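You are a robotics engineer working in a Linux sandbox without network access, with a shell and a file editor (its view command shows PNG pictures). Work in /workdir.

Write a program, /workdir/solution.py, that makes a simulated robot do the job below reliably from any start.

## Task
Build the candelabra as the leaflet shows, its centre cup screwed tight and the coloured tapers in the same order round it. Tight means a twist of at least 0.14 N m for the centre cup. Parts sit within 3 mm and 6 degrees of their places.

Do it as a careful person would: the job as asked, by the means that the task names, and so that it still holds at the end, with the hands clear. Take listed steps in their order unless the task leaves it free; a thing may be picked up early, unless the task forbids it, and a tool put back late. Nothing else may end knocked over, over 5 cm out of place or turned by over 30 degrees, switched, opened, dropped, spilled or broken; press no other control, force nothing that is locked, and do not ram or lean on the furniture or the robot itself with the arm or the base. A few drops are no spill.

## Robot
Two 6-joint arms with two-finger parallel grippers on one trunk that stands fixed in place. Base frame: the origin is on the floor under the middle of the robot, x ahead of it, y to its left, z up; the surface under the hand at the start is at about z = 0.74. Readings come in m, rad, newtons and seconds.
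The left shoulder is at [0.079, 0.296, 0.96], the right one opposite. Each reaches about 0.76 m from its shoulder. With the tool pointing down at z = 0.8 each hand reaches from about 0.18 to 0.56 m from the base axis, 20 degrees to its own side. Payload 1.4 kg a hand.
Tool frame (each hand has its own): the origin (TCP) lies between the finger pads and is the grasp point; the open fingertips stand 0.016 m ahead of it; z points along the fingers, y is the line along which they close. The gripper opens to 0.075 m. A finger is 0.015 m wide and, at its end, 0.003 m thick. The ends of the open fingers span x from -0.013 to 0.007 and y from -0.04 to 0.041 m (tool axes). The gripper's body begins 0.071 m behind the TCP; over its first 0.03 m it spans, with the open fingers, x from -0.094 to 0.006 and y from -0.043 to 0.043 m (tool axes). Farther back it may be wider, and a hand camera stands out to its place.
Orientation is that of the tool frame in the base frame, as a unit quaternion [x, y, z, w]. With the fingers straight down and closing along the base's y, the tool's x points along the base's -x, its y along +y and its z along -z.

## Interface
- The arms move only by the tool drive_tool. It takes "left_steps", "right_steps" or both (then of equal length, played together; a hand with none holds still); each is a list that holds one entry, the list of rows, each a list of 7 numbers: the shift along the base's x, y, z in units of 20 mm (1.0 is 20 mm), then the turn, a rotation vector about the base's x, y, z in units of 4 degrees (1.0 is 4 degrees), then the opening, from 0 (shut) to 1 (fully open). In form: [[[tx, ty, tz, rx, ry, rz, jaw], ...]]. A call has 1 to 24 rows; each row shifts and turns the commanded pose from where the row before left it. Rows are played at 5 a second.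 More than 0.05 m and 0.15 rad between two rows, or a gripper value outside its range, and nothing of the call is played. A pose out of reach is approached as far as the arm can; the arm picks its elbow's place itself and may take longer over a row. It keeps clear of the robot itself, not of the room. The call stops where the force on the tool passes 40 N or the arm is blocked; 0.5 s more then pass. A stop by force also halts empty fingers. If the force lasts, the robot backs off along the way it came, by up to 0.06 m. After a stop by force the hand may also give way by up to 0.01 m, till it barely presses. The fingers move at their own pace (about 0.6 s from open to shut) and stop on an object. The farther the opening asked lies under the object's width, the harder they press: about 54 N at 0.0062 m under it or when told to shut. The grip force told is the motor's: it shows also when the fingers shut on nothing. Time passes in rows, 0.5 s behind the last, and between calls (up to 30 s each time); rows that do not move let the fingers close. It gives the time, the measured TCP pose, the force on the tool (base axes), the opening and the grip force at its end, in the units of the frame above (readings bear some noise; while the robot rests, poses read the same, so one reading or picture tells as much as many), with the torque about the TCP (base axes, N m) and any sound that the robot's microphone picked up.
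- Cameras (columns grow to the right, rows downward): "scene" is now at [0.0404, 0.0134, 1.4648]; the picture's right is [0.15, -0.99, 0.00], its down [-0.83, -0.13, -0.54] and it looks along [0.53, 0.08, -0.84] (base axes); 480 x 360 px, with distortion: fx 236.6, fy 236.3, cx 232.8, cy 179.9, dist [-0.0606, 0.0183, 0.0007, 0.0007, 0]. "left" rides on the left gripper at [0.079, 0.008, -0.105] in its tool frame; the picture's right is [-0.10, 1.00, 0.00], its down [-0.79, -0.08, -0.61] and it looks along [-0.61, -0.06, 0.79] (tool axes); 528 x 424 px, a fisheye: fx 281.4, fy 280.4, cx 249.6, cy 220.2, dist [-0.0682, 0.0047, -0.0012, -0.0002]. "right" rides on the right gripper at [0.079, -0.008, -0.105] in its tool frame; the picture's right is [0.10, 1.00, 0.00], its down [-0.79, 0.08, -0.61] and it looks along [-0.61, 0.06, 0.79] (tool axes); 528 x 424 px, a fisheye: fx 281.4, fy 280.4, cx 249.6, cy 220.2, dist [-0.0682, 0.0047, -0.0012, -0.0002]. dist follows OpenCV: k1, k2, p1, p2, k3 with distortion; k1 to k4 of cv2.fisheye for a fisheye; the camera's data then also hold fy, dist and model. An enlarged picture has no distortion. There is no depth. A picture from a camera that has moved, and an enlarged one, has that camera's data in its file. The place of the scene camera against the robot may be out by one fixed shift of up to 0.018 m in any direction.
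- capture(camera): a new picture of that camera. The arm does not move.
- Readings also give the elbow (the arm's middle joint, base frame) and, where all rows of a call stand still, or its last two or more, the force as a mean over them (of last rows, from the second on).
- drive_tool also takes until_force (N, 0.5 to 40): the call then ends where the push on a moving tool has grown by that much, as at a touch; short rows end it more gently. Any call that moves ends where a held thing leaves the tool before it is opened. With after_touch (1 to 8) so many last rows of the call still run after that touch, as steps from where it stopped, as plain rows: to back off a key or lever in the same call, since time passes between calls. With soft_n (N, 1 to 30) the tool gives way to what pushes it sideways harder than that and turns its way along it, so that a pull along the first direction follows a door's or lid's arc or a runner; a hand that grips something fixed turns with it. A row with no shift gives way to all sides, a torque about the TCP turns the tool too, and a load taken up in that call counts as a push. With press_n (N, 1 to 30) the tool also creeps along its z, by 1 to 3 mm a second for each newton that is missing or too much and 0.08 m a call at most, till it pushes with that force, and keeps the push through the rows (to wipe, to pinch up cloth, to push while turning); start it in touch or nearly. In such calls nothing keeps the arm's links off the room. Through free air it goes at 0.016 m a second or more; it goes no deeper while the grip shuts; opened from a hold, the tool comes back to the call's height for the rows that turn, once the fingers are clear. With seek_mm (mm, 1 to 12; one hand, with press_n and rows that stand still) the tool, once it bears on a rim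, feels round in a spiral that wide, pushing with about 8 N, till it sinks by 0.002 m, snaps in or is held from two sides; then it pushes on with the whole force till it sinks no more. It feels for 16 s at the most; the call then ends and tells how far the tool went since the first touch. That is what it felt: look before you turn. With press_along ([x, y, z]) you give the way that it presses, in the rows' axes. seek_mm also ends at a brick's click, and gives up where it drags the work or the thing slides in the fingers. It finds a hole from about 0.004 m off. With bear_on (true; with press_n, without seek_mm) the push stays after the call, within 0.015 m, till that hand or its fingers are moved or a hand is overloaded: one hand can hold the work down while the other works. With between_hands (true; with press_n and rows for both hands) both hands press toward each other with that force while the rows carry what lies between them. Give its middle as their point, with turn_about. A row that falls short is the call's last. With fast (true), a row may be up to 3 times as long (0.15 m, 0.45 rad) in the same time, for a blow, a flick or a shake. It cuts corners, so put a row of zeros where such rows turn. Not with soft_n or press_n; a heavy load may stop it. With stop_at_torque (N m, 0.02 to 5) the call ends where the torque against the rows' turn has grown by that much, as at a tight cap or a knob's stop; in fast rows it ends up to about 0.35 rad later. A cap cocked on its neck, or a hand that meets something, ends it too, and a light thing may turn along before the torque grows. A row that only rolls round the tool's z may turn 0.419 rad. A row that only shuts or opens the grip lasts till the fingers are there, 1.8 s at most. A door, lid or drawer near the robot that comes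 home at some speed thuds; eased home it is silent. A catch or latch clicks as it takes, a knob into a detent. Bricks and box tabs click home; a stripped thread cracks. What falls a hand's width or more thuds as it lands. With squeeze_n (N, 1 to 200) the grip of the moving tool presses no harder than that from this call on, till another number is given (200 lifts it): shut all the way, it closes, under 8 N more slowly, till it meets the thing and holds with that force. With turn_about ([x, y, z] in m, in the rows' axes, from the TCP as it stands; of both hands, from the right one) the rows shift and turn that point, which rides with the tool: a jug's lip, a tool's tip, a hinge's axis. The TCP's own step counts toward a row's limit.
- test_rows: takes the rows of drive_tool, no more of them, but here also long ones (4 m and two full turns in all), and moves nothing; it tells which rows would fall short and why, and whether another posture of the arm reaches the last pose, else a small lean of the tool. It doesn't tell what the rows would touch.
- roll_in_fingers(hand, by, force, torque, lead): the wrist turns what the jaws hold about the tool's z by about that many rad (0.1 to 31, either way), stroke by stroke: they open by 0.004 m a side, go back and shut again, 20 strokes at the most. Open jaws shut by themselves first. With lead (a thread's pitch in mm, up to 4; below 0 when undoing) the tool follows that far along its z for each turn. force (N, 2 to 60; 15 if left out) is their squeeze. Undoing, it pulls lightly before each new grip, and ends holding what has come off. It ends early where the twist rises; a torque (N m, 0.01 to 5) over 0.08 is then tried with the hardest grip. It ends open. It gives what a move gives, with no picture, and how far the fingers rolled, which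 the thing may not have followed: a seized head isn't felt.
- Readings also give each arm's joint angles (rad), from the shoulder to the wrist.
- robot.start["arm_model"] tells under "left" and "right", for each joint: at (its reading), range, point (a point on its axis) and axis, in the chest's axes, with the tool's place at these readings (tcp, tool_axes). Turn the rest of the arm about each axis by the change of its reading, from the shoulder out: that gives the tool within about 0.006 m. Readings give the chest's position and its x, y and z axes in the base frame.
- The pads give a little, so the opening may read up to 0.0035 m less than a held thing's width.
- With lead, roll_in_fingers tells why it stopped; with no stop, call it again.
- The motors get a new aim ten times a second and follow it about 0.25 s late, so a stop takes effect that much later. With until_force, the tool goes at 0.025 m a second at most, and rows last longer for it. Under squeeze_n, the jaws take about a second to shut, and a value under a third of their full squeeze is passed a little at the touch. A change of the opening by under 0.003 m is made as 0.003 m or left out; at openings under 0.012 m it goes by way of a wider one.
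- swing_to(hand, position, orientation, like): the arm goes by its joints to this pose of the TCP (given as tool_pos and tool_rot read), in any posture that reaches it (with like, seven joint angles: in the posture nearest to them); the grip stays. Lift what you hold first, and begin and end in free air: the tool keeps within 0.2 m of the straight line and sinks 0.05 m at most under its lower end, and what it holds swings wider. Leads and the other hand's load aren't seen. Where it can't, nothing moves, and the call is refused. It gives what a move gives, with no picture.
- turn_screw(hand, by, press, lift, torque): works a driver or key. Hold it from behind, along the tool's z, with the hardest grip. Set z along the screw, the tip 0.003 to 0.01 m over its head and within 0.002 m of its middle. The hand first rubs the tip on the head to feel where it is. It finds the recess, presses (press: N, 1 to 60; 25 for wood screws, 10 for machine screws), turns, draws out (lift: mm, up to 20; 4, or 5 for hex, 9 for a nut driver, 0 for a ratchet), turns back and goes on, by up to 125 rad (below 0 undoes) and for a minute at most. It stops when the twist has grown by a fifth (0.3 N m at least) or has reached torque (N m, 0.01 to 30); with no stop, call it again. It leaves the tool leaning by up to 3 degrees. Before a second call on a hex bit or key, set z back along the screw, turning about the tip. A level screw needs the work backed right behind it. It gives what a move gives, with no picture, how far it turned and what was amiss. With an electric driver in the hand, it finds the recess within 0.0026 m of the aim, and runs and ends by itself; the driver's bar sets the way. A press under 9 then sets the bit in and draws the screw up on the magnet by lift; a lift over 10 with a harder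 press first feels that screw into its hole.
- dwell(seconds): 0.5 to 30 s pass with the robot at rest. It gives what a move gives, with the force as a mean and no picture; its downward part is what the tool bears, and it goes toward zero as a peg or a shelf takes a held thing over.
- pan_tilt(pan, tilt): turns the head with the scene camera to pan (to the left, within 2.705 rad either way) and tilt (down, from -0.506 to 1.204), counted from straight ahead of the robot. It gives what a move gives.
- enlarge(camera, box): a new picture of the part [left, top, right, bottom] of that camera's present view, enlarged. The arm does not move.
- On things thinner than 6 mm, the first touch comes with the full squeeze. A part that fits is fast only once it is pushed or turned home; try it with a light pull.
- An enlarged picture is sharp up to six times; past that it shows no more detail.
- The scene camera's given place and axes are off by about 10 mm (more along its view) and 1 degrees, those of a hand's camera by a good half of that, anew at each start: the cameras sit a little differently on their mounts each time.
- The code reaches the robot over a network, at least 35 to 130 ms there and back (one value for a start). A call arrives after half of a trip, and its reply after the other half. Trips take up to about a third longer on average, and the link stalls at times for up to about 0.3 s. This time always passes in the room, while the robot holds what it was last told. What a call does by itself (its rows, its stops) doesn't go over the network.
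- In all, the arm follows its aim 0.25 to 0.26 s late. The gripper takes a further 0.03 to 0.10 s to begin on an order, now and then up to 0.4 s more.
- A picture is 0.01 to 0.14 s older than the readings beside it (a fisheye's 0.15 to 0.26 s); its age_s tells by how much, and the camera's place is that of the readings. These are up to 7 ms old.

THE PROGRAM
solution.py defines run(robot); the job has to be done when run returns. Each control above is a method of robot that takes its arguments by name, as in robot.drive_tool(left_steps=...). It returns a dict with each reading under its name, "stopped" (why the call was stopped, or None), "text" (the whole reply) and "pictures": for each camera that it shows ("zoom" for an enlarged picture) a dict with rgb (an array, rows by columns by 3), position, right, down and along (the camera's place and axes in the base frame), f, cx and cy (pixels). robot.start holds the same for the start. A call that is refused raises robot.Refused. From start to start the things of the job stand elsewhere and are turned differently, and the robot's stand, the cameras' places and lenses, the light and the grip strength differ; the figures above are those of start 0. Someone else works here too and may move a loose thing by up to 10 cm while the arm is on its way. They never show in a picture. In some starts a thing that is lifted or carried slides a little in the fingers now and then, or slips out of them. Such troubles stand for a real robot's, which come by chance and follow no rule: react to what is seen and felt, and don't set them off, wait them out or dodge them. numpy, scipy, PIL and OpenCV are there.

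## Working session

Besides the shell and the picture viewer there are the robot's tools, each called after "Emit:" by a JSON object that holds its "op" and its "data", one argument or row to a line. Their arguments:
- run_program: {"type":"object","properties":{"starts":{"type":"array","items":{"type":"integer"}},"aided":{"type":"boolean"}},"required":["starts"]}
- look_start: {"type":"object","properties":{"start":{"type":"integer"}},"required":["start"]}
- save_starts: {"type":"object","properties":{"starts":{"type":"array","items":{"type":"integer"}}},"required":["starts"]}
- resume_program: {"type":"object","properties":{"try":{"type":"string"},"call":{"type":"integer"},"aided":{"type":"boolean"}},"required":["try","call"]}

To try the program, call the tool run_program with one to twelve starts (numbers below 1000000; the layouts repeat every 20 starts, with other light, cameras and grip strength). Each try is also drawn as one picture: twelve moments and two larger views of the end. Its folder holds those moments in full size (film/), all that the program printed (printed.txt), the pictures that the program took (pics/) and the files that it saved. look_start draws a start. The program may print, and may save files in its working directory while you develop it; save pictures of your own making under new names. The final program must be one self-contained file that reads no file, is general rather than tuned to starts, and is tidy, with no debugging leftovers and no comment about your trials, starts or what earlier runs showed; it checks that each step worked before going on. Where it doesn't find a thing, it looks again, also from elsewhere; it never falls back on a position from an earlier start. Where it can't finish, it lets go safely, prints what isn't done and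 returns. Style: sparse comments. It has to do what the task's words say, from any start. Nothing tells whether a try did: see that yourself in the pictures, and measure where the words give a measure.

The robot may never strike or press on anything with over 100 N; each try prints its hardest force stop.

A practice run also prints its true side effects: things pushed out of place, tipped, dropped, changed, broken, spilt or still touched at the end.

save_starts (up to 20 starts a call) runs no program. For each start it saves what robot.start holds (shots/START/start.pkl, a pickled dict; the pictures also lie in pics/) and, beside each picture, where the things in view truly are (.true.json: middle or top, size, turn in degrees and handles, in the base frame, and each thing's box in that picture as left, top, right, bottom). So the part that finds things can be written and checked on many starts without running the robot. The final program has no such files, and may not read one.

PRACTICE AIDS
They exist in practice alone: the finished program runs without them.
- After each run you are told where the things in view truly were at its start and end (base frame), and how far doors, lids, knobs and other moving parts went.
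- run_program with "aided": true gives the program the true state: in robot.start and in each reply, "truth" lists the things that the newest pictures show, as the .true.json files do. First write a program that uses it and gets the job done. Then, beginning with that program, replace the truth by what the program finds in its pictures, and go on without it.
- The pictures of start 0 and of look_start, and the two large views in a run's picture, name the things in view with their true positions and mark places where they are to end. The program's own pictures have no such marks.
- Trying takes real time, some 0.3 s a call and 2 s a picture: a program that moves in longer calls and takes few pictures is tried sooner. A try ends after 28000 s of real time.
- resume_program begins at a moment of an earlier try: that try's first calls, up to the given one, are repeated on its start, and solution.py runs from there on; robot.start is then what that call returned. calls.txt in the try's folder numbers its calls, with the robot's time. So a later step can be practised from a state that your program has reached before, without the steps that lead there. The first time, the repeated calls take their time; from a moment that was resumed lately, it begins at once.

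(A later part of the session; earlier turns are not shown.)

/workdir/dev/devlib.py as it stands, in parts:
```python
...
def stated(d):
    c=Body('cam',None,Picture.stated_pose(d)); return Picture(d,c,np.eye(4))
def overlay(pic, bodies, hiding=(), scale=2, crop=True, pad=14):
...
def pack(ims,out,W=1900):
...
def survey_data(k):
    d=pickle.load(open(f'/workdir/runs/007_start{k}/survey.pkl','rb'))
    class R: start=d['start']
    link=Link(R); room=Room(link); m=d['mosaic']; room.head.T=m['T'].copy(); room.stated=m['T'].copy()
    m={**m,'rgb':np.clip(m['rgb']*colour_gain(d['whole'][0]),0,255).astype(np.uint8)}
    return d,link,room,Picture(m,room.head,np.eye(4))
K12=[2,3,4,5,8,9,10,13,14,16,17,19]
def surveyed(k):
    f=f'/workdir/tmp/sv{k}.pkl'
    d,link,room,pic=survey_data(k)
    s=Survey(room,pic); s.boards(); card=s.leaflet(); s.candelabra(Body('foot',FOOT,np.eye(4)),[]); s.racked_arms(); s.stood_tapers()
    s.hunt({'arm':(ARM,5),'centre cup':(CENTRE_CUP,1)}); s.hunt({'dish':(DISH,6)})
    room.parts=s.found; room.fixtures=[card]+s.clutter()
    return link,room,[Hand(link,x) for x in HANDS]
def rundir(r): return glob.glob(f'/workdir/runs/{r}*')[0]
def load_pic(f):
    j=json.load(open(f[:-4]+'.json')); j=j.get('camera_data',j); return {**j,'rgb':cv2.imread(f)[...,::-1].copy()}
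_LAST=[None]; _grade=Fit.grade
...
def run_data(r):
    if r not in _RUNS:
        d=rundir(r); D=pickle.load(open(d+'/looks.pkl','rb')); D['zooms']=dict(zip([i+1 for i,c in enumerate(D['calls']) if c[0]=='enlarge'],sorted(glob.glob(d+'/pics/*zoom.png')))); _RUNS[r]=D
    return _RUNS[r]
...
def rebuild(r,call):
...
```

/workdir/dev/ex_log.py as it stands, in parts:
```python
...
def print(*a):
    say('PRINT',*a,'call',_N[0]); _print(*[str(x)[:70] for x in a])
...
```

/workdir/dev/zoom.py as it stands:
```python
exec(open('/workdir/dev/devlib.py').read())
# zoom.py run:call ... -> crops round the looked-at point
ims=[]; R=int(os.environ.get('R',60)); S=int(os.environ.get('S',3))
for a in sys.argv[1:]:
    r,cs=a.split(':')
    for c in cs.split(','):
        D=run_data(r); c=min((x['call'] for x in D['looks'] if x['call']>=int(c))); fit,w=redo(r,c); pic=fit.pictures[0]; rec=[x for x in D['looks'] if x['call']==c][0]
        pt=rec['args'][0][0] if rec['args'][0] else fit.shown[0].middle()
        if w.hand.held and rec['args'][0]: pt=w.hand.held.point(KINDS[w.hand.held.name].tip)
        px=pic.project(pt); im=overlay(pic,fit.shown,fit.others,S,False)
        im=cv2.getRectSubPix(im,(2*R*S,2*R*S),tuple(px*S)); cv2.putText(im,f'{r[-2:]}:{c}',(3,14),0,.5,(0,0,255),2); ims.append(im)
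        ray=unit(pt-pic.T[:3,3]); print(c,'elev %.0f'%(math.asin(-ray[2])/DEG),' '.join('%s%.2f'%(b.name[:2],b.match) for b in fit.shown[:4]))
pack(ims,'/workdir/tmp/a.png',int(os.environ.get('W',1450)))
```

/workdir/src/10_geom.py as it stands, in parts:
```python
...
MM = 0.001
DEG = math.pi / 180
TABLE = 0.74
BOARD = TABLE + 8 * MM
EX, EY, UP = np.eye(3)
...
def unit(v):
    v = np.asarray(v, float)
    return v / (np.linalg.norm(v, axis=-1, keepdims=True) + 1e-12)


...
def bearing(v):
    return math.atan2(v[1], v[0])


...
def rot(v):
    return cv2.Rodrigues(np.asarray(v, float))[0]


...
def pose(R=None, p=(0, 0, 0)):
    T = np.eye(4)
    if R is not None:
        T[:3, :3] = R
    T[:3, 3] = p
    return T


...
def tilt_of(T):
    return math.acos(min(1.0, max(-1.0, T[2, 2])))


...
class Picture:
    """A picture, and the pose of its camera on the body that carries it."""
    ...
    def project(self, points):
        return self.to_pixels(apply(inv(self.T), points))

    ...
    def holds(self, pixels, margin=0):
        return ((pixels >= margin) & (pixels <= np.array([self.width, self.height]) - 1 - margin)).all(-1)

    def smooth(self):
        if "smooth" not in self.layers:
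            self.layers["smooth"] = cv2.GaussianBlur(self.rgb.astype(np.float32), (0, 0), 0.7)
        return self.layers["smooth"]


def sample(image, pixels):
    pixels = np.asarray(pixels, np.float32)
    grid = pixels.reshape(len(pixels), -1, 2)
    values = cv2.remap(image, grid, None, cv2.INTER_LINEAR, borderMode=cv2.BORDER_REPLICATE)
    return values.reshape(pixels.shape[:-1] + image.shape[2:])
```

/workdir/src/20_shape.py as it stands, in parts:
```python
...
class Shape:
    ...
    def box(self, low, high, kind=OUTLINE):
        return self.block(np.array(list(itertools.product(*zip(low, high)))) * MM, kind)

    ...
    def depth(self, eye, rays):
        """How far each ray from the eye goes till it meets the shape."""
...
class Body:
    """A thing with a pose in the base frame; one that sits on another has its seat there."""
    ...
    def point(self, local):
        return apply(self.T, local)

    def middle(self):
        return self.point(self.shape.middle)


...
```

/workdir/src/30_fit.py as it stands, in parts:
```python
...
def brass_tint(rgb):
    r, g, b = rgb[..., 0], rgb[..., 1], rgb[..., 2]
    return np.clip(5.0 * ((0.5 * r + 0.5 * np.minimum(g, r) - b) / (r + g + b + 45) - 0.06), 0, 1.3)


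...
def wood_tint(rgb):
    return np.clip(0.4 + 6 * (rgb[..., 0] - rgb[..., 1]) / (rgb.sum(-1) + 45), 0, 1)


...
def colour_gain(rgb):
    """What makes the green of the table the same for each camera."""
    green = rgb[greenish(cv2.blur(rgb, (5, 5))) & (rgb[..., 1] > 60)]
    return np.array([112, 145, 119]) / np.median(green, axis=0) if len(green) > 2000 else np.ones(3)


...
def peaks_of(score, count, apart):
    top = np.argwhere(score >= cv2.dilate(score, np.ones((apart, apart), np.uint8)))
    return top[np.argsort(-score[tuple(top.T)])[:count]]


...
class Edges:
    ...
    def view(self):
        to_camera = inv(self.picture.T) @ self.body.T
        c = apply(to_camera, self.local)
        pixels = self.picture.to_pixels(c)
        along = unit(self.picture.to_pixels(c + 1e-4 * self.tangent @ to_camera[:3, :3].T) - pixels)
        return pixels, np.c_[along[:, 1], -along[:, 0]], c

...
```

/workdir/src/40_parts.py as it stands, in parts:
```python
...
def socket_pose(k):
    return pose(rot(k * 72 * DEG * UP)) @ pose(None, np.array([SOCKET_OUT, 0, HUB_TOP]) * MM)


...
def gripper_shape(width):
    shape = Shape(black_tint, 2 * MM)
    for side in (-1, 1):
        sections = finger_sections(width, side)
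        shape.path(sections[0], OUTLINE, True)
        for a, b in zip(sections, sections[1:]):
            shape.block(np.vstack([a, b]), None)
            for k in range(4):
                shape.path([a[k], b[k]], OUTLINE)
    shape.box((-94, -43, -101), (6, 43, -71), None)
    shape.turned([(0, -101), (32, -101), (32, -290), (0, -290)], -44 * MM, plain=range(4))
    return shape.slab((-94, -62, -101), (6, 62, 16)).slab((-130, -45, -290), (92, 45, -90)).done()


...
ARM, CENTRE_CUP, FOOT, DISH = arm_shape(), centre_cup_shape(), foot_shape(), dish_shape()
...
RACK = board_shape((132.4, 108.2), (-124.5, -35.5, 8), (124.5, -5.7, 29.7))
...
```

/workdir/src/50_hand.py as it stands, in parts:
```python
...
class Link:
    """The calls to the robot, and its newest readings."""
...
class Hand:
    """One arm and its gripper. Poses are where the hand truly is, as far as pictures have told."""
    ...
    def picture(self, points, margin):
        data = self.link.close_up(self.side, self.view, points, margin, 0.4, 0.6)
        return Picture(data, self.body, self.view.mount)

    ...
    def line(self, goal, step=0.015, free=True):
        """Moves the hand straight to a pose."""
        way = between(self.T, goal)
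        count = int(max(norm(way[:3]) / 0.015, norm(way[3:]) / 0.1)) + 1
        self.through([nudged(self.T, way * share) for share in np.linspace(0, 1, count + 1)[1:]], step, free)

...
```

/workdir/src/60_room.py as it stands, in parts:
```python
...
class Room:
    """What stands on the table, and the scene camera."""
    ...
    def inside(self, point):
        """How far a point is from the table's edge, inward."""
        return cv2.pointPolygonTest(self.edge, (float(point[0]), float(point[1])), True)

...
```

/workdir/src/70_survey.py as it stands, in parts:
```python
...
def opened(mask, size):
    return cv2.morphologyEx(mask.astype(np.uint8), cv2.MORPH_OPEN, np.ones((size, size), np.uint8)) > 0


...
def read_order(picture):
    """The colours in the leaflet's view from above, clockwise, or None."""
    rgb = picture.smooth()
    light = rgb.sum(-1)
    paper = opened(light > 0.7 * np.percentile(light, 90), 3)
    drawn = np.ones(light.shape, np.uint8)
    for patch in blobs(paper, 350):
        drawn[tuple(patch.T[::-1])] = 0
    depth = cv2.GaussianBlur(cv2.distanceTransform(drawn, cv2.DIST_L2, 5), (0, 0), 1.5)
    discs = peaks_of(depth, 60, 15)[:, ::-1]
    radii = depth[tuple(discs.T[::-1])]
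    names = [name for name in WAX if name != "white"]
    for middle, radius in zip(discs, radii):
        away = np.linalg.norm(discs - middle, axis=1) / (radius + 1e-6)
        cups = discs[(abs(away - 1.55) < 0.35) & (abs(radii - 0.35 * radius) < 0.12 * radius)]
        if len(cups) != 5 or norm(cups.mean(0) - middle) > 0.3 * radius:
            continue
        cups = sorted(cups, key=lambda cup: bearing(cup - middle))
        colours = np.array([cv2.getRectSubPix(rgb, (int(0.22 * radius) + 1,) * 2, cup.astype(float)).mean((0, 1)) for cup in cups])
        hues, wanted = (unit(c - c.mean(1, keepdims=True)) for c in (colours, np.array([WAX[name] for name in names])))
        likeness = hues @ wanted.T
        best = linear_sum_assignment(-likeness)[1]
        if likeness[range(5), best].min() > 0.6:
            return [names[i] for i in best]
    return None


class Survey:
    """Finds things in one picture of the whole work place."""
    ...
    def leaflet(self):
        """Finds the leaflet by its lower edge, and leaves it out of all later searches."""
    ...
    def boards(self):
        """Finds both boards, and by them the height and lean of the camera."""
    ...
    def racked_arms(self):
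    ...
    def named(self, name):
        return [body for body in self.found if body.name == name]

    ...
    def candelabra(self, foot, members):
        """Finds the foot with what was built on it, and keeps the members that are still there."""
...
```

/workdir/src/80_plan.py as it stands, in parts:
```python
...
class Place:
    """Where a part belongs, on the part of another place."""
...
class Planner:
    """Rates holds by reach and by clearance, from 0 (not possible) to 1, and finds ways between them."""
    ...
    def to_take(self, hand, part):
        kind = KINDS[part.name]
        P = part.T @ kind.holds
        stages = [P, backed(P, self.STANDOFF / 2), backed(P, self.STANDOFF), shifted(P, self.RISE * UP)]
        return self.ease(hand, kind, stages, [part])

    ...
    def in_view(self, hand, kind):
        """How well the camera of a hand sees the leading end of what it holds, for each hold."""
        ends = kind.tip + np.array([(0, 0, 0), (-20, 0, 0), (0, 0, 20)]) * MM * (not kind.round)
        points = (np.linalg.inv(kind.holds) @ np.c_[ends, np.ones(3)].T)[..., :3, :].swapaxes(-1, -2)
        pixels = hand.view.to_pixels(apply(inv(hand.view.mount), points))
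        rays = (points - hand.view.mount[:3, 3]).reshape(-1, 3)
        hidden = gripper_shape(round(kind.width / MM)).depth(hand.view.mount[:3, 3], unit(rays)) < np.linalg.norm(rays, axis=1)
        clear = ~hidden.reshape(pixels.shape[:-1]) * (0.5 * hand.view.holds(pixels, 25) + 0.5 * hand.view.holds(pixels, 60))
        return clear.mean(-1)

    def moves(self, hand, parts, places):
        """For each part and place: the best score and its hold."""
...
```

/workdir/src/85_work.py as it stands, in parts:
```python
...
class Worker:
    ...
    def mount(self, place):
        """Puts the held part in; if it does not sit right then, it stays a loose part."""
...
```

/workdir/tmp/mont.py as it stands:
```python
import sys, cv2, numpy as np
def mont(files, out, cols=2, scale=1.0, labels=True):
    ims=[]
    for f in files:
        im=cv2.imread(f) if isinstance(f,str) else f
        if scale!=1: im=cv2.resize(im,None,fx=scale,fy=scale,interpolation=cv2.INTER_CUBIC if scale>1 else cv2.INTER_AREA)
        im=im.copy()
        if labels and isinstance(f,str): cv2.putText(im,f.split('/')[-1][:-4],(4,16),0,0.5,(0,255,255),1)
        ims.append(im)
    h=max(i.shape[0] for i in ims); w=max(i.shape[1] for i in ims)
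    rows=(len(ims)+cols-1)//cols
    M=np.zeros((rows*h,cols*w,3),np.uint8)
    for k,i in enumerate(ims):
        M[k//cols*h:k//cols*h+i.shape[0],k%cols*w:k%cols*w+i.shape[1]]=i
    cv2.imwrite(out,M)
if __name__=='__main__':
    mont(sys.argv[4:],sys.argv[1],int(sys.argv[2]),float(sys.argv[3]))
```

View /workdir/tmp/a.png

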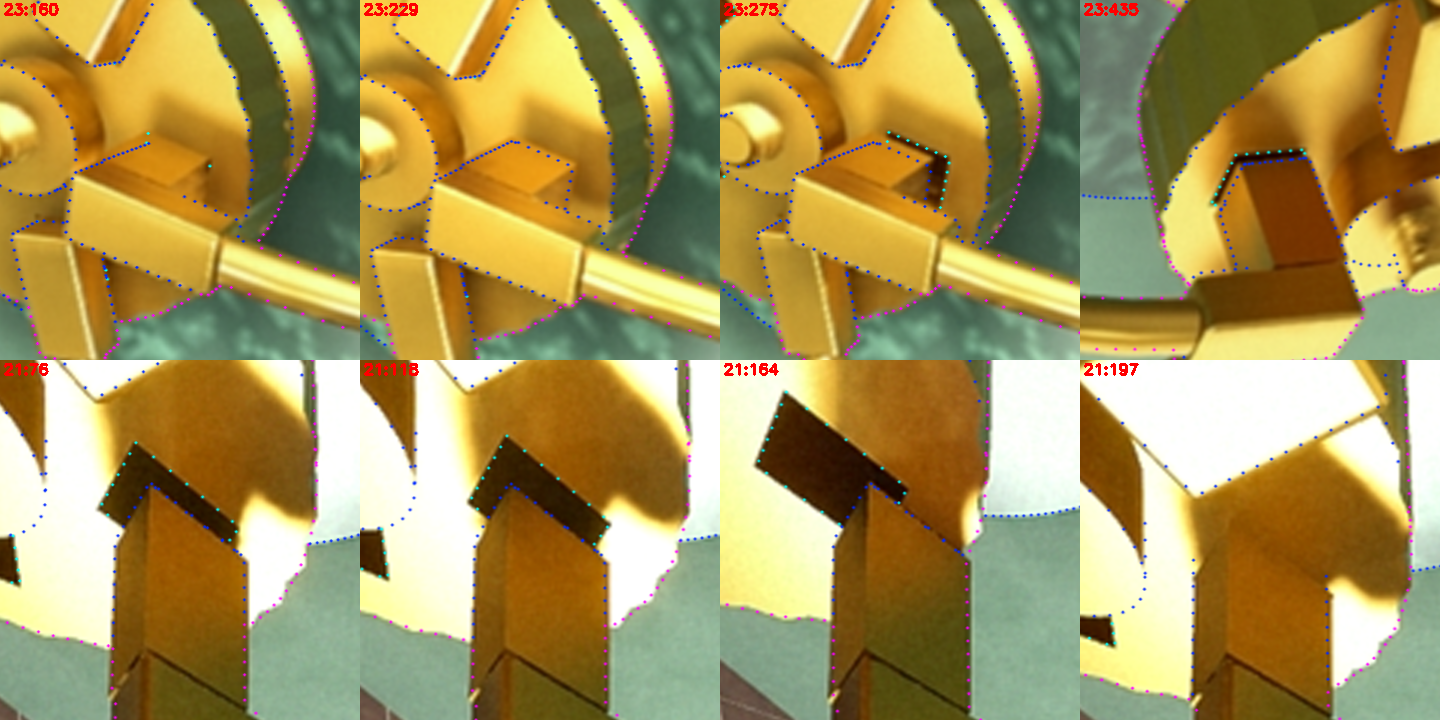

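```bash
cd /workdir && sed -n '/#355 /,/#376 /p' runs/014_start23/log.txt | cut -c1-110 | grep -v LOOK; R=110 S=2 python3 dev/zoom.py 014_start23:98,369,564 
```

```text
   #355 drive_tool t=392.8 l n=3 F=[1.7 -2.5 -0.1] w=27.0  
   lower to 14.0: [2.2 1.8 20.7] [0.3 -0.3 -0.2]
   #357 drive_tool t=394.4 l n=2 F=[1.0 -2.1 -2.0] w=27.0  
   #358 drive_tool t=395.6 l n=3 F=[0.0 -2.0 -1.1] w=27.0  
   #359 drive_tool t=396.6 l n=2 F=[1.3 -1.7 -0.8] w=27.0  
   #360 drive_tool t=397.6 l n=2 F=[1.0 -0.7 -0.7] w=27.0  
   lower to 24.0: [-0.4 -0.6 23.0] [0.8 -0.7 -0.5]
   #362 drive_tool t=399.4 l n=3 F=[0.8 -1.8 -0.6] w=27.0  
   lower to 14.0: [0.3 -0.5 15.7] [0.6 -1.1 -0.9]
   #364 drive_tool t=401.6 l n=5 F=[-1.1 1.2 1.9] w=27.0  
   lower to -2.0: [0.2 -0.0 8.1] [0.5 -0.2 -1.0]
   #366 drive_tool t=403.7 l n=4 F=[-1.1 -0.1 2.7] w=27.0  
   lower to -4.0: [0.2 -0.2 7.9] [0.4 -0.0 -1.1]
   #368 drive_tool t=405.9 l n=5 F=[-1.6 -0.7 4.6] w=27.0  
   lower to -7.0: [0.2 -0.2 7.7] [0.5 0.2 -1.0]
   #370 drive_tool t=407.3 l n=1 F=[0.7 -1.0 -0.7] w=27.0  
   #371 drive_tool t=408.3 l n=1 F=[-0.5 -1.0 0.4] w=46.0  
   #372 drive_tool t=410.0 l n=5 F=[-0.5 0.7 -0.6] w=46.0  
   mount RESULT arm CROOKED 
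   next_move left arm at [0.383 0.046 0.834] tilt 1 lean 30 -> [0.384 0.046 0.828]
>> take arm  call 373
   route 1 nodes
   #374 drive_tool t=416.4 l n=24 F=[1.0 -1.3 0.6] w=46.0  
   #375 drive_tool t=417.2 l n=1 F=[0.4 -1.0 -0.5] w=46.0  
98 elev 26 fo0.67 ar0.78 ar0.79 bo0.77
369 elev 67 fo0.62 ar0.63 ar0.72 ar0.71
564 elev 37 fo0.62 ar0.84 ar0.52 ar0.84
```

View /workdir/tmp/a.png

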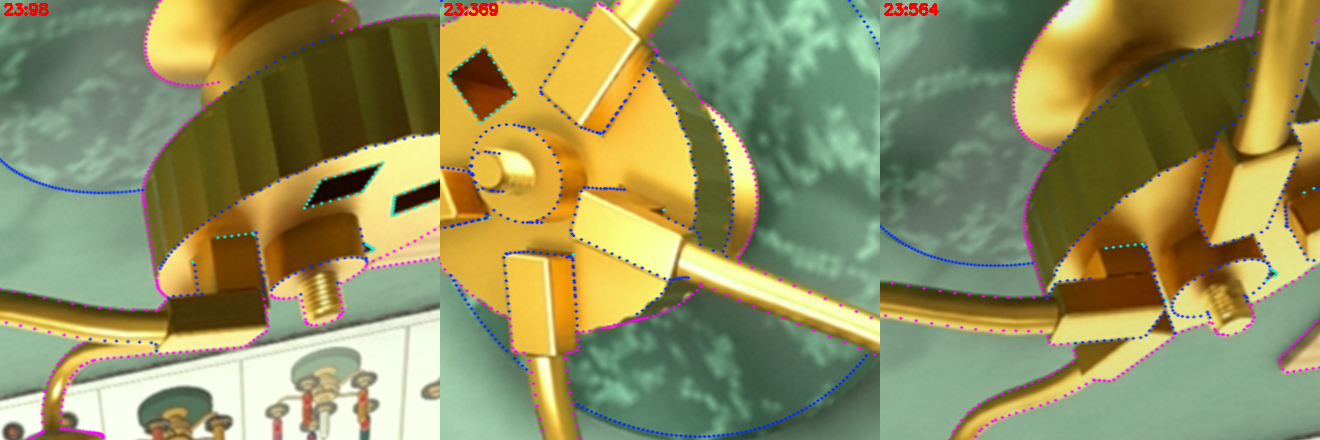

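```bash
cd /workdir && tail -qn1 runs/014_start*/log.txt; ls -la --time-style=full-iso runs/014_start*/film.png | cut -c30-; nproc; python3 - <<'E'
import pickle,collections
D=pickle.load(open('runs/014_start23/looks.pkl','rb'))
print(collections.Counter(c[0] for c in D['calls']))
print(D['calls'][300][2]['text'][:900])
E
```

```text
real 97.01549458503723
real 2187.8394153118134
real 2611.2454028129578
real 1979.8859848976135
447 1970-01-01 00:00:00.000000000 +0000 runs/014_start20/film.png
278 1970-01-01 00:00:00.000000000 +0000 runs/014_start21/film.png
820 1970-01-01 00:00:00.000000000 +0000 runs/014_start23/film.png
115 1970-01-01 00:00:00.000000000 +0000 runs/014_start6/film.png
2
Counter({'drive_tool': 616, 'enlarge': 270, 'pan_tilt': 1, 'capture': 1})
2.64 times; it has an f, cx and cy of its own
```

Emit:
{"op": "save_starts", "data": {
  "starts": [100,101,102,103,104,105,106,107,108,109,110,111,112,113,114,115,116,117,118,119]
}}

```text
shots/100: start.pkl, pics/000_scene.true.json, pics/000_right.true.json, pics/000_left.true.json
shots/101: start.pkl, pics/000_scene.true.json, pics/000_right.true.json, pics/000_left.true.json
shots/102: start.pkl, pics/000_scene.true.json, pics/000_right.true.json, pics/000_left.true.json
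shots/103: start.pkl, pics/000_scene.true.json, pics/000_right.true.json, pics/000_left.true.json
shots/104: start.pkl, pics/000_scene.true.json, pics/000_right.true.json, pics/000_left.true.json
shots/105: start.pkl, pics/000_scene.true.json, pics/000_right.true.json, pics/000_left.true.json
shots/106: start.pkl, pics/000_scene.true.json, pics/000_right.true.json, pics/000_left.true.json
shots/107: start.pkl, pics/000_scene.true.json, pics/000_right.true.json, pics/000_left.true.json
shots/108: start.pkl, pics/000_scene.true.json, pics/000_right.true.json, pics/000_left.true.json
shots/109: start.pkl, pics/000_scene.true.json, pics/000_right.true.json, pics/000_left.true.json
shots/110: start.pkl, pics/000_scene.true.json, pics/000_right.true.json, pics/000_left.true.json
shots/111: start.pkl, pics/000_scene.true.json, pics/000_right.true.json, pics/000_left.true.json
shots/112: start.pkl, pics/000_scene.true.json, pics/000_right.true.json, pics/000_left.true.json
shots/113: start.pkl, pics/000_scene.true.json, pics/000_right.true.json, pics/000_left.true.json
shots/114: start.pkl, pics/000_scene.true.json, pics/000_right.true.json, pics/000_left.true.json
shots/115: start.pkl, pics/000_scene.true.json, pics/000_right.true.json, pics/000_left.true.json
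shots/116: start.pkl, pics/000_scene.true.json, pics/000_right.true.json, pics/000_left.true.json
shots/117: start.pkl, pics/000_scene.true.json, pics/000_right.true.json, pics/000_left.true.json
shots/118: start.pkl, pics/000_scene.true.json, pics/000_right.true.json, pics/000_left.true.json
shots/119: start.pkl, pics/000_scene.true.json, pics/000_right.true.json, pics/000_left.true.json
```

```bash
cd /workdir && cat > tmp/t10.py <<'E'
exec(open('/workdir/dev/devlib.py').read())
rows=[]
for k in list(range(20))+list(range(100,120)):
    S=pickle.load(open(f'shots/{k}/start.pkl','rb')); d=S['pictures']['scene']; g=colour_gain(d['rgb']); pic=stated(d)
    T={t['name']:t for t in json.load(open(glob.glob(f'shots/{k}/pics/*scene.true.json')[0]))['things']}
    try:
        P=lambda n:np.array(T[n+' taper'].get('middle') or T[n+' taper']['top'])
        x=unit(P('yellow')-P('orange')); y=np.cross(UP,x); c=(P('orange')+P('pink'))/2-0.12*x; c[2]=BOARD
    except KeyError as e: print(k,e); continue
    G=np.array([c+a*x+b*y for a in np.arange(-.06,.06,.004) for b in np.arange(-.09,.09,.004)]); v=sample(d['rgb'].astype(np.float32),pic.project(G)[:,None])[:,0]
    v=v[v.sum(1)>np.percentile(v.sum(1),50)]; w=np.median(v,0); n=w*g
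    rows.append((k,*(np.array([112,145,119])/g),*w,*n,100*wood_tint(n),100*brass_tint(n)))
R=np.array(rows); R=R[np.argsort(R[:,10])]
for r in R[[0,1,2,3,4,5,10,15,20,25,30,-3,-2,-1]]: print(*['%3.0f'%v for v in r])
a=cv2.imread('runs/014_start20/m0012.png')[...,::-1].astype(np.float32)
for p in ((800,330),(360,290),(950,380)): n=np.median(a[p[1]-6:p[1]+6,p[0]-6:p[0]+6],(0,1)); print(n,wood_tint(n),brass_tint(n))
E
python3 tmp/t10.py
```

```text
0 'top'
1 'top'
2 'top'
3 'top'
4 'top'
5 'top'
6 'top'
7 'top'
8 'top'
9 'top'
10 'top'
11 'top'
12 'top'
13 'top'
14 'top'
15 'top'
16 'top'
17 'top'
18 'top'
19 'top'
100 'top'
101 'top'
102 'top'
103 'top'
104 'top'
105 'top'
106 'top'
107 'top'
108 'top'
109 'top'
110 'top'
111 'top'
112 'top'
113 'top'
114 'top'
115 'top'
116 'top'
117 'top'
118 'top'
119 'top'Traceback (most recent call last):
  File "/workdir/tmp/t10.py", line 13, in <module>
    R=np.array(rows); R=R[np.argsort(R[:,10])]
                                     ~^^^^^^
IndexError: too many indices for array: array is 1-dimensional, but 2 were indexed
```

```bash
cd /workdir && python3 -c "
import json;print(json.load(open('shots/100/pics/000_scene.true.json'))['things'][7])"; sed -i "s/np.array(T\[n+' taper'\].get('middle') or T\[n+' taper'\]\['top'\])/np.array([v for a,v in T[n+' taper'].items() if a in ('centre','center','middle','position')][0])/" tmp/t10.py; python3 tmp/t10.py 2>&1 | tail -19
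```

```text
{'name': 'blue taper', 'centre': [0.56, -0.165, 0.807], 'size': [0.021, 0.021, 0.116], 'yaw': -90.0, 'tilt': 0, 'foot_top_z': [0.749, 0.865], 'box': [299, 136, 312, 155]}
104 134 160 138 236 198 143 197 179 123  60  30
  8 140 171 148 204 175 127 163 148 102  60  28
119 128 148 125 212 171 121 185 167 115  61  29
108 128 150 121 191 156 106 167 151 104  61  29
  4 143 167 140 238 194 134 187 168 114  62  32
 11 140 165 135 226 185 127 180 162 112  62  29
118 119 142 118 209 170 119 196 174 120  65  30
103 113 144 123 169 147 105 168 148 101  66  31
  0 102 127 108 176 149 105 193 170 115  67  33
107 121 151 134 195 165 122 181 158 108  68  32
101  96 115  93 148 118  80 172 149 103  69  32
112 103 120  97 208 162 108 227 195 133  71  35
 18  97 120  99 187 154 106 216 186 128  72  34
 12  99 119  97 197 156 103 222 191 126  73  39
[242.  241.5 177. ] 0.40425232 0.15889442
[238. 218. 149.] 0.5846154 0.30769232
[241.  229.5 165. ] 0.50139606 0.2161646
```

```bash
cd /workdir && cat >> dev/devlib.py <<'E'
def mosaic_of(r,i=0):
    D=run_data(r); s=D['surveys'][i]
    class R: start=D['start']
    link=Link(R); room=Room(link); room.head.T=s['head'].copy()
    rgb=cv2.imread(rundir(r)+'/m%04d.png'%s['call'])[...,::-1].copy()
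    return link,room,Picture({'rgb':rgb,'f':s['f'][0],'cx':s['centre'][0],'cy':s['centre'][1]},room.head,s['mount']),s
E
cat > tmp/t11.py <<'E'
exec(open('/workdir/dev/devlib.py').read())
ims=[]
for r,i in (('014_start20',0),('014_start20',1),('014_start23',0),('014_start23',1),('014_start23',3),('014_start21',0)):
    link,room,pic,_=mosaic_of(r,i); s=Survey(room,pic)
    try: s.boards(); ok='ok'
    except Failed as e: ok='FAIL'
    f=_LAST[0]; print(r,i,ok,[(b.shape is RACK,round(b.match,2),b.p.round(3)) for b in f.shown])
    if i==0 and len(ims)<2: ims.append(overlay(pic,f.shown,(),1))
pack(ims,'tmp/a.png',1100)
E
python3 tmp/t11.py
```

```text
014_start20 0 ok [(True, np.float64(0.66), array([0.463, 0.445, 0.74 ])), (False, np.float64(0.73), array([ 0.459, -0.158,  0.74 ]))]
014_start20 1 FAIL [(True, np.float64(0.65), array([0.468, 0.45 , 0.74 ])), (False, np.float64(0.23), array([0.47 , 0.448, 0.74 ]))]
014_start23 0 FAIL [(True, np.float64(0.69), array([0.459, 0.332, 0.74 ])), (False, np.float64(0.27), array([0.474, 0.316, 0.74 ]))]
014_start23 1 FAIL [(True, np.float64(0.7), array([0.458, 0.338, 0.74 ])), (False, np.float64(0.25), array([0.45 , 0.313, 0.74 ]))]
014_start23 3 ok [(True, np.float64(0.72), array([0.457, 0.339, 0.74 ])), (False, np.float64(0.72), array([ 0.471, -0.254,  0.74 ]))]
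014_start21 0 ok [(True, np.float64(0.74), array([0.524, 0.266, 0.74 ])), (False, np.float64(0.75), array([ 0.507, -0.316,  0.74 ]))]
```

View /workdir/tmp/a.png

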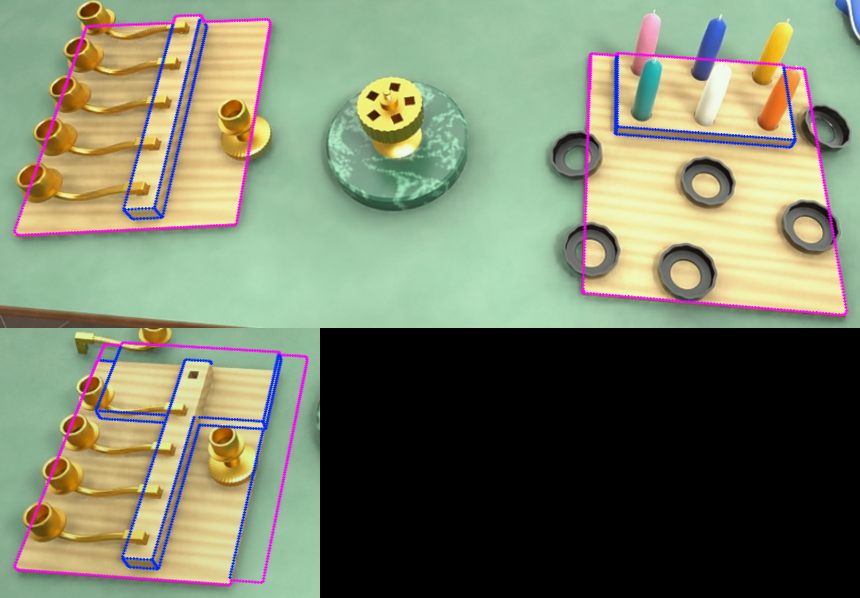

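```bash
cd /workdir && sed -i 's/wood = closed((wood_tint(self.rgb) > 0.53) \& (brass > 0.2) \& (brass < 0.62) \& self.table, 5)/wood = closed((wood_tint(self.rgb) > 0.3) \& (brass > 0.08) \& (brass < 0.62) \& self.table, 5)/' src/70_survey.py && grep -n "wood = " src/70_survey.py && python3 tmp/t11.py | cut -c1-20 && cat > tmp/t12.py <<'E'
exec(open('/workdir/dev/devlib.py').read())
D=run_data('014_start20'); g=colour_gain(cv2.imread(rundir('014_start20')+'/pics/007_scene.png')[...,::-1].copy()); print(g)
for c in (13,14,15):
    d=load_pic(D['zooms'][c]); d['rgb']=np.clip(d['rgb']*g,0,255).astype(np.uint8); pic=stated(d)
    rgb=pic.smooth(); light=rgb.sum(-1); paper=opened(light>0.7*np.percentile(light,90),3); print(np.percentile(light,[10,30,50,90]),read_order(pic))
    if c==13: cv2.imwrite('tmp/a.png',np.hstack([d['rgb'][...,::-1],np.dstack([paper*255]*3).astype(np.uint8)]))
E
python3 tmp/t12.py
```

```text
146:        wood = closed((wood_tint(self.rgb) > 0.3) & (brass > 0.08) & (brass < 0.62) & self.table, 5)
014_start20 0 ok [(T
014_start20 1 ok [(T
014_start23 0 ok [(T
014_start23 1 ok [(T
014_start23 3 ok [(T
014_start21 0 ok [(T
[0.9492 0.9797 0.9297]
[232.3627 344.0764 370.1969 627.265 ] None
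[231.4034 336.7555 374.7502 629.4205] None
[257.9808 350.6994 369.2634 626.1943] None
```

View /workdir/tmp/a.png

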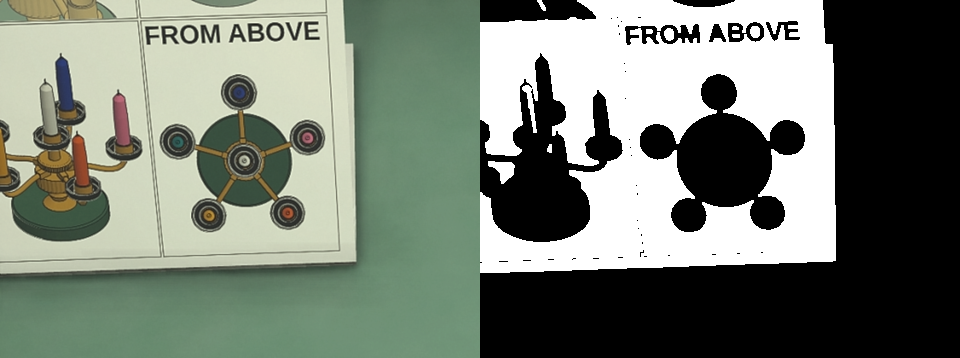

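```bash
cd /workdir && python3 - <<'E'
s=open('src/70_survey.py').read()
s=s.replace('''    depth = cv2.GaussianBlur(cv2.distanceTransform(drawn, cv2.DIST_L2, 5), (0, 0), 1.5)
    discs = peaks_of(depth, 60, 15)[:, ::-1]
''','''    depth = cv2.GaussianBlur(cv2.distanceTransform(drawn, cv2.DIST_L2, 5), (0, 0), 1.5)
    discs = peaks_of(depth, 400, 15)[:, ::-1]
    discs = discs[picture.holds(discs, 8) & (depth[tuple(discs.T[::-1])] > 5)]
''')
open('src/70_survey.py','w').write(s)
E
python3 tmp/t12.py
```

```text
[0.9492 0.9797 0.9297]
[232.3627 344.0764 370.1969 627.265 ] ['teal', 'blue', 'pink', 'orange', 'yellow']
[231.4034 336.7555 374.7502 629.4205] ['teal', 'blue', 'pink', 'orange', 'yellow']
[257.9808 350.6994 369.2634 626.1943] ['teal', 'blue', 'pink', 'orange', 'yellow']
```

```bash
cd /workdir && cat > tmp/t13.py <<'E'
exec(open('/workdir/dev/devlib.py').read())
w,t,rec=rebuild('014_start21',246); h=w.hand; pic=h.picture(); im=pic.rgb[...,::-1].copy()
for z,c in ((-71,(0,0,255)),(-60,(255,0,0))):
    for x in (-94,-80,-60,-40):
        p=pic.project(h.body.point(np.array([(x,-43,z),(x,43,z)])*MM)).astype(int); cv2.line(im,tuple(p[0]),tuple(p[1]),c,1); cv2.putText(im,f'{x},{z}',tuple(p[1 if z==-71 else 0]),0,.4,c,1)
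print(h.view.mount[:3,3],pic.f,pic.centre)
cv2.imwrite('tmp/a.png',cv2.resize(im,None,fx=1.5,fy=1.5))
E
python3 tmp/t13.py
```

```text
[ 0.0756  0.0056 -0.1081] [378.2 378.2] [289.4 189.6]
```

View /workdir/tmp/a.png

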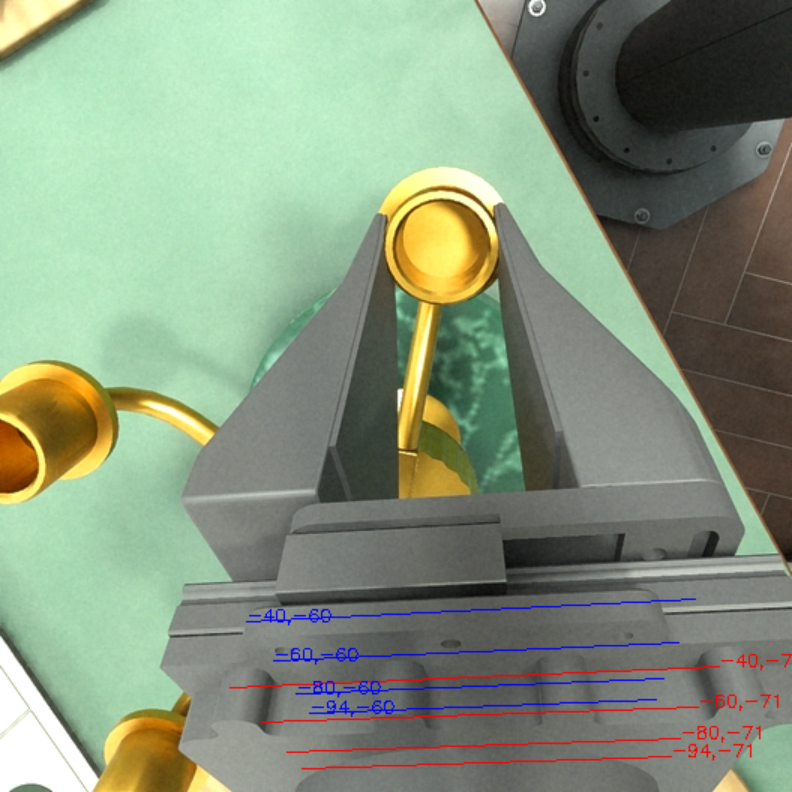

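```bash
cd /workdir && python3 - <<'E'
s=open('src/40_parts.py').read()
s=s.replace("shape.box((-94, -43, -101), (6, 43, -71), None)","shape.box((-94, -43, -101), (6, 43, -63), None)")
open('src/40_parts.py','w').write(s)
s=open('src/80_plan.py').read()
s=s.replace("np.array([(0, 0, 0), (-20, 0, 0), (0, 0, 20)]) * MM * (not kind.round)","np.array([(0, 0, 0), (0, 0, -6), (0, 0, 20), (-20, 0, 0), (0, 15, 0), (0, -15, 0)]) * MM * (not kind.round)")
s=s.replace("        return clear.mean(-1)\n","        return clear[..., 0] * clear.mean(-1) ** 2\n")
open('src/80_plan.py','w').write(s)
E
cat > tmp/t14.py <<'E'
exec(open('/workdir/dev/devlib.py').read())
for r in ('014_start21','014_start6'):
    link,room,pic,_=mosaic_of(r,0); s=Survey(room,pic); s.boards(); card=s.leaflet(); foot=Body('foot',FOOT,np.eye(4)); s.candelabra(foot,[]); s.racked_arms(); room.parts=s.found; room.fixtures=[card]
    h=Hand(link,'left'); P=Planner(room); arms=s.named('arm'); print(r,room.inside((.35,.05)),[a.p[:2] for a in arms[::4]])
    for xy in ((.34,.06),(.38,.06),(.42,.04),(.42,.1)):
        out=[]
        for b in range(-180,180,20):
            foot.T=pose(rot(b*DEG*UP),(*xy,TABLE)); base=Place('foot'); base.part=foot
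            sc,ho=P.moves(h,arms,[Place('arm',base,socket_pose(0))]); i=sc[:,0].argmax(); out.append('%2.0f/%-3.0f'%(100*sc.max(),180-tilt_of(ho[i,0])/DEG))
        print(xy,' '.join(out))
E
python3 tmp/t14.py
```

```text
014_start21 0.04560123057213848 [array([0.4211, 0.2362]), array([0.6279, 0.2543])]Traceback (most recent call last):
  File "/workdir/tmp/t14.py", line 9, in <module>
    sc,ho=P.moves(h,arms,[Place('arm',base,socket_pose(0))]); i=sc[:,0].argmax(); out.append('%2.0f/%-3.0f'%(100*sc.max(),180-tilt_of(ho[i,0])/DEG))
          ~~~~~~~^^^^^^^^^^^^^^^^^^^^^^^^^^^^^^^^^^^^^^^^^^^
  File "/workdir/src/80_plan.py", line 96, in moves
    merit = kind.merit * self.in_view(hand, kind)
                         ~~~~~~~~~~~~^^^^^^^^^^^^
  File "/workdir/src/80_plan.py", line 86, in in_view
    points = (np.linalg.inv(kind.holds) @ np.c_[ends, np.ones(3)].T)[..., :3, :].swapaxes(-1, -2)
                                          ~~~~~^^^^^^^^^^^^^^^^^^
    res = self.concatenate(tuple(objs), axis=axis)
ValueError: all the input array dimensions except for the concatenation axis must match exactly, but along dimension 0, the array at index 0 has size 6 and the array at index 1 has size 3
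```

```bash
cd /workdir && sed -i 's/np.c_\[ends, np.ones(3)\].T/np.c_[ends, np.ones(len(ends))].T/' src/80_plan.py && python3 tmp/t14.py
```

```text
014_start21 0.04560123057213848 [array([0.4211, 0.2362]), array([0.6279, 0.2543])]
(0.34, 0.06) 52/0   45/15  49/15  41/15  55/0   61/0   75/30  93/30  98/30  100/30  100/30  100/30  100/30  100/30  100/15  98/15  97/0   95/0  
(0.38, 0.06) 68/15  43/0   47/15  48/15  45/0   19/30  47/45  77/45  96/45  100/30  100/30  100/30  100/30  100/30  100/30  100/30  100/15  95/0  
(0.42, 0.04) 68/0   44/30  34/15  45/15   3/15   6/60  26/60  47/45  77/45  96/45  100/30  100/30  100/30  100/30  100/30  100/30  100/30  97/15 
(0.42, 0.1) 85/15  49/30  41/0   49/15  29/0   27/0   40/45  54/45  77/45  96/30  100/30  100/30  100/30  100/30  100/30  100/30  100/30  98/15 
014_start6 0.10377377968265494 [array([0.3566, 0.394 ]), array([0.5586, 0.4391])]
(0.34, 0.06) 49/0   46/15  50/15  42/15  52/0   60/0   75/30  93/30  98/30  100/30  100/30  100/30  100/30  100/30  100/15  98/15  97/0   95/0  
(0.38, 0.06) 67/15  49/15  47/15  49/15  42/0   21/15  48/45  64/30  93/30  100/30  100/30  100/30  100/30  100/30  100/30  100/30  100/15  95/0  
(0.42, 0.04) 79/15  38/0   35/15  46/15   5/15  19/60  25/60  48/45  48/45  88/30  100/30  100/30  100/30  100/30  100/30  100/30  100/30  96/15 
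(0.42, 0.1) 85/15  63/15  41/15  50/15  27/0   25/0   43/15  48/45  72/30  96/30  100/30  100/30  100/30  100/30  100/30  100/30  100/30  98/15 
```

```bash
cd /workdir && cat > tmp/t15.py <<'E'
exec(open('/workdir/dev/devlib.py').read())
ims=[]
for k in K12:
    link,room,hands=surveyed(k); pic=survey_data(k)[3]; pic.carrier.T=room.head.T; P=Planner(room)
    for b in room.parts:
        if b.name=='arm' and not b.on or b.name=='centre cup' and tilt_of(b.T)>.1:
            t=[P.to_take(h,b) for h in hands]
            print(k,b.name,'tenon',b.p[:2].round(2),'cup',b.point([.0885,0,.035]).round(3),'tilt %.0f'%(tilt_of(b.T)/DEG),'zdir %.0f'%(bearing(b.T[:3,2])/DEG),'take',(100*t[0].max(1)).astype(int),int(100*t[1].max()))
            if k in (13,14,16,17): ims.append(cv2.resize(cv2.getRectSubPix(np.ascontiguousarray(pic.rgb[...,::-1]),(220,180),tuple(pic.project(b.middle()))),None,fx=1.5,fy=1.5))
pack(ims,'tmp/a.png',1400)
E
python3 tmp/t15.py
```

```text
2 arm tenon [0.65 0.33] cup [0.604 0.418 0.771] tilt 44 zdir -176 take [ 0  0 79 60  0  0  0  0  0  0  0] 0
3 arm tenon [0.62 0.46] cup [0.626 0.364 0.779] tilt 11 zdir -78 take [ 34  44   0   0   0  52  93 100   0   0   0] 0
4 arm tenon [0.55 0.48] cup [0.644 0.483 0.78 ] tilt 11 zdir 2 take [ 0  0  0  0  0  0  7 62  0  0  0] 0
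5 arm tenon [0.54 0.3 ] cup [0.524 0.394 0.77 ] tilt 48 zdir 37 take [  0   0   0   0   0   0   0 100 100 100  41] 0
8 arm tenon [0.26 0.36] cup [0.26  0.459 0.758] tilt 89 zdir 156 take [100   0   0   0   0   0  12 100 100  76  13] 0
9 arm tenon [0.35 0.28] cup [0.376 0.374 0.771] tilt 65 zdir 3 take [  0   0   0   0   0   0  10 100 100 100 100] 0
10 arm tenon [0.32 0.36] cup [0.339 0.456 0.77 ] tilt 46 zdir 13 take [ 51  15   0   0   0  10 100 100 100 100   0] 0
10 arm tenon [0.62 0.32] cup [0.607 0.23  0.779] tilt 11 zdir -95 take [ 81  72  47   0   0 100 100   0   0   0   0] 0
13 arm tenon [0.52 0.57] cup [0.538 0.482 0.766] tilt 89 zdir -9 take [  0   0   0   0   0   0   0   0   0   0 100] 0
13 arm tenon [0.57 0.25] cup [0.592 0.338 0.78 ] tilt 11 zdir 70 take [ 59  52   0   0   0 100 100 100   0   0   0] 0
14 arm tenon [0.67 0.36] cup [0.663 0.263 0.759] tilt 92 zdir -27 take [0 0 0 0 0 0 0 0 0 0 0] 0
14 arm tenon [0.3  0.35] cup [0.392 0.347 0.768] tilt 62 zdir 64 take [ 0  0  0  0  0  0  0  0 44 46 31] 0
16 arm tenon [0.4  0.42] cup [0.399 0.328 0.761] tilt 72 zdir -21 take [  0   0   0   0   0   0   0 100 100 100 100] 0
16 arm tenon [0.68 0.49] cup [0.66  0.579 0.78 ] tilt 11 zdir 97 take [0 0 0 0 0 0 0 0 0 0 0] 0
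17 arm tenon [0.33 0.18] cup [0.366 0.264 0.769] tilt 68 zdir -4 take [ 0  0  0  0  0  0  0  0  0 30 67] 37
17 arm tenon [0.62 0.28] cup [0.597 0.366 0.778] tilt 12 zdir 101 take [100  92  55   0   0 100 100 100   0   0   0] 0
19 arm tenon [0.34 0.48] cup [0.384 0.565 0.78 ] tilt 11 zdir 61 take [100 100  91  71 100 100 100 100   0   0   0] 0
```

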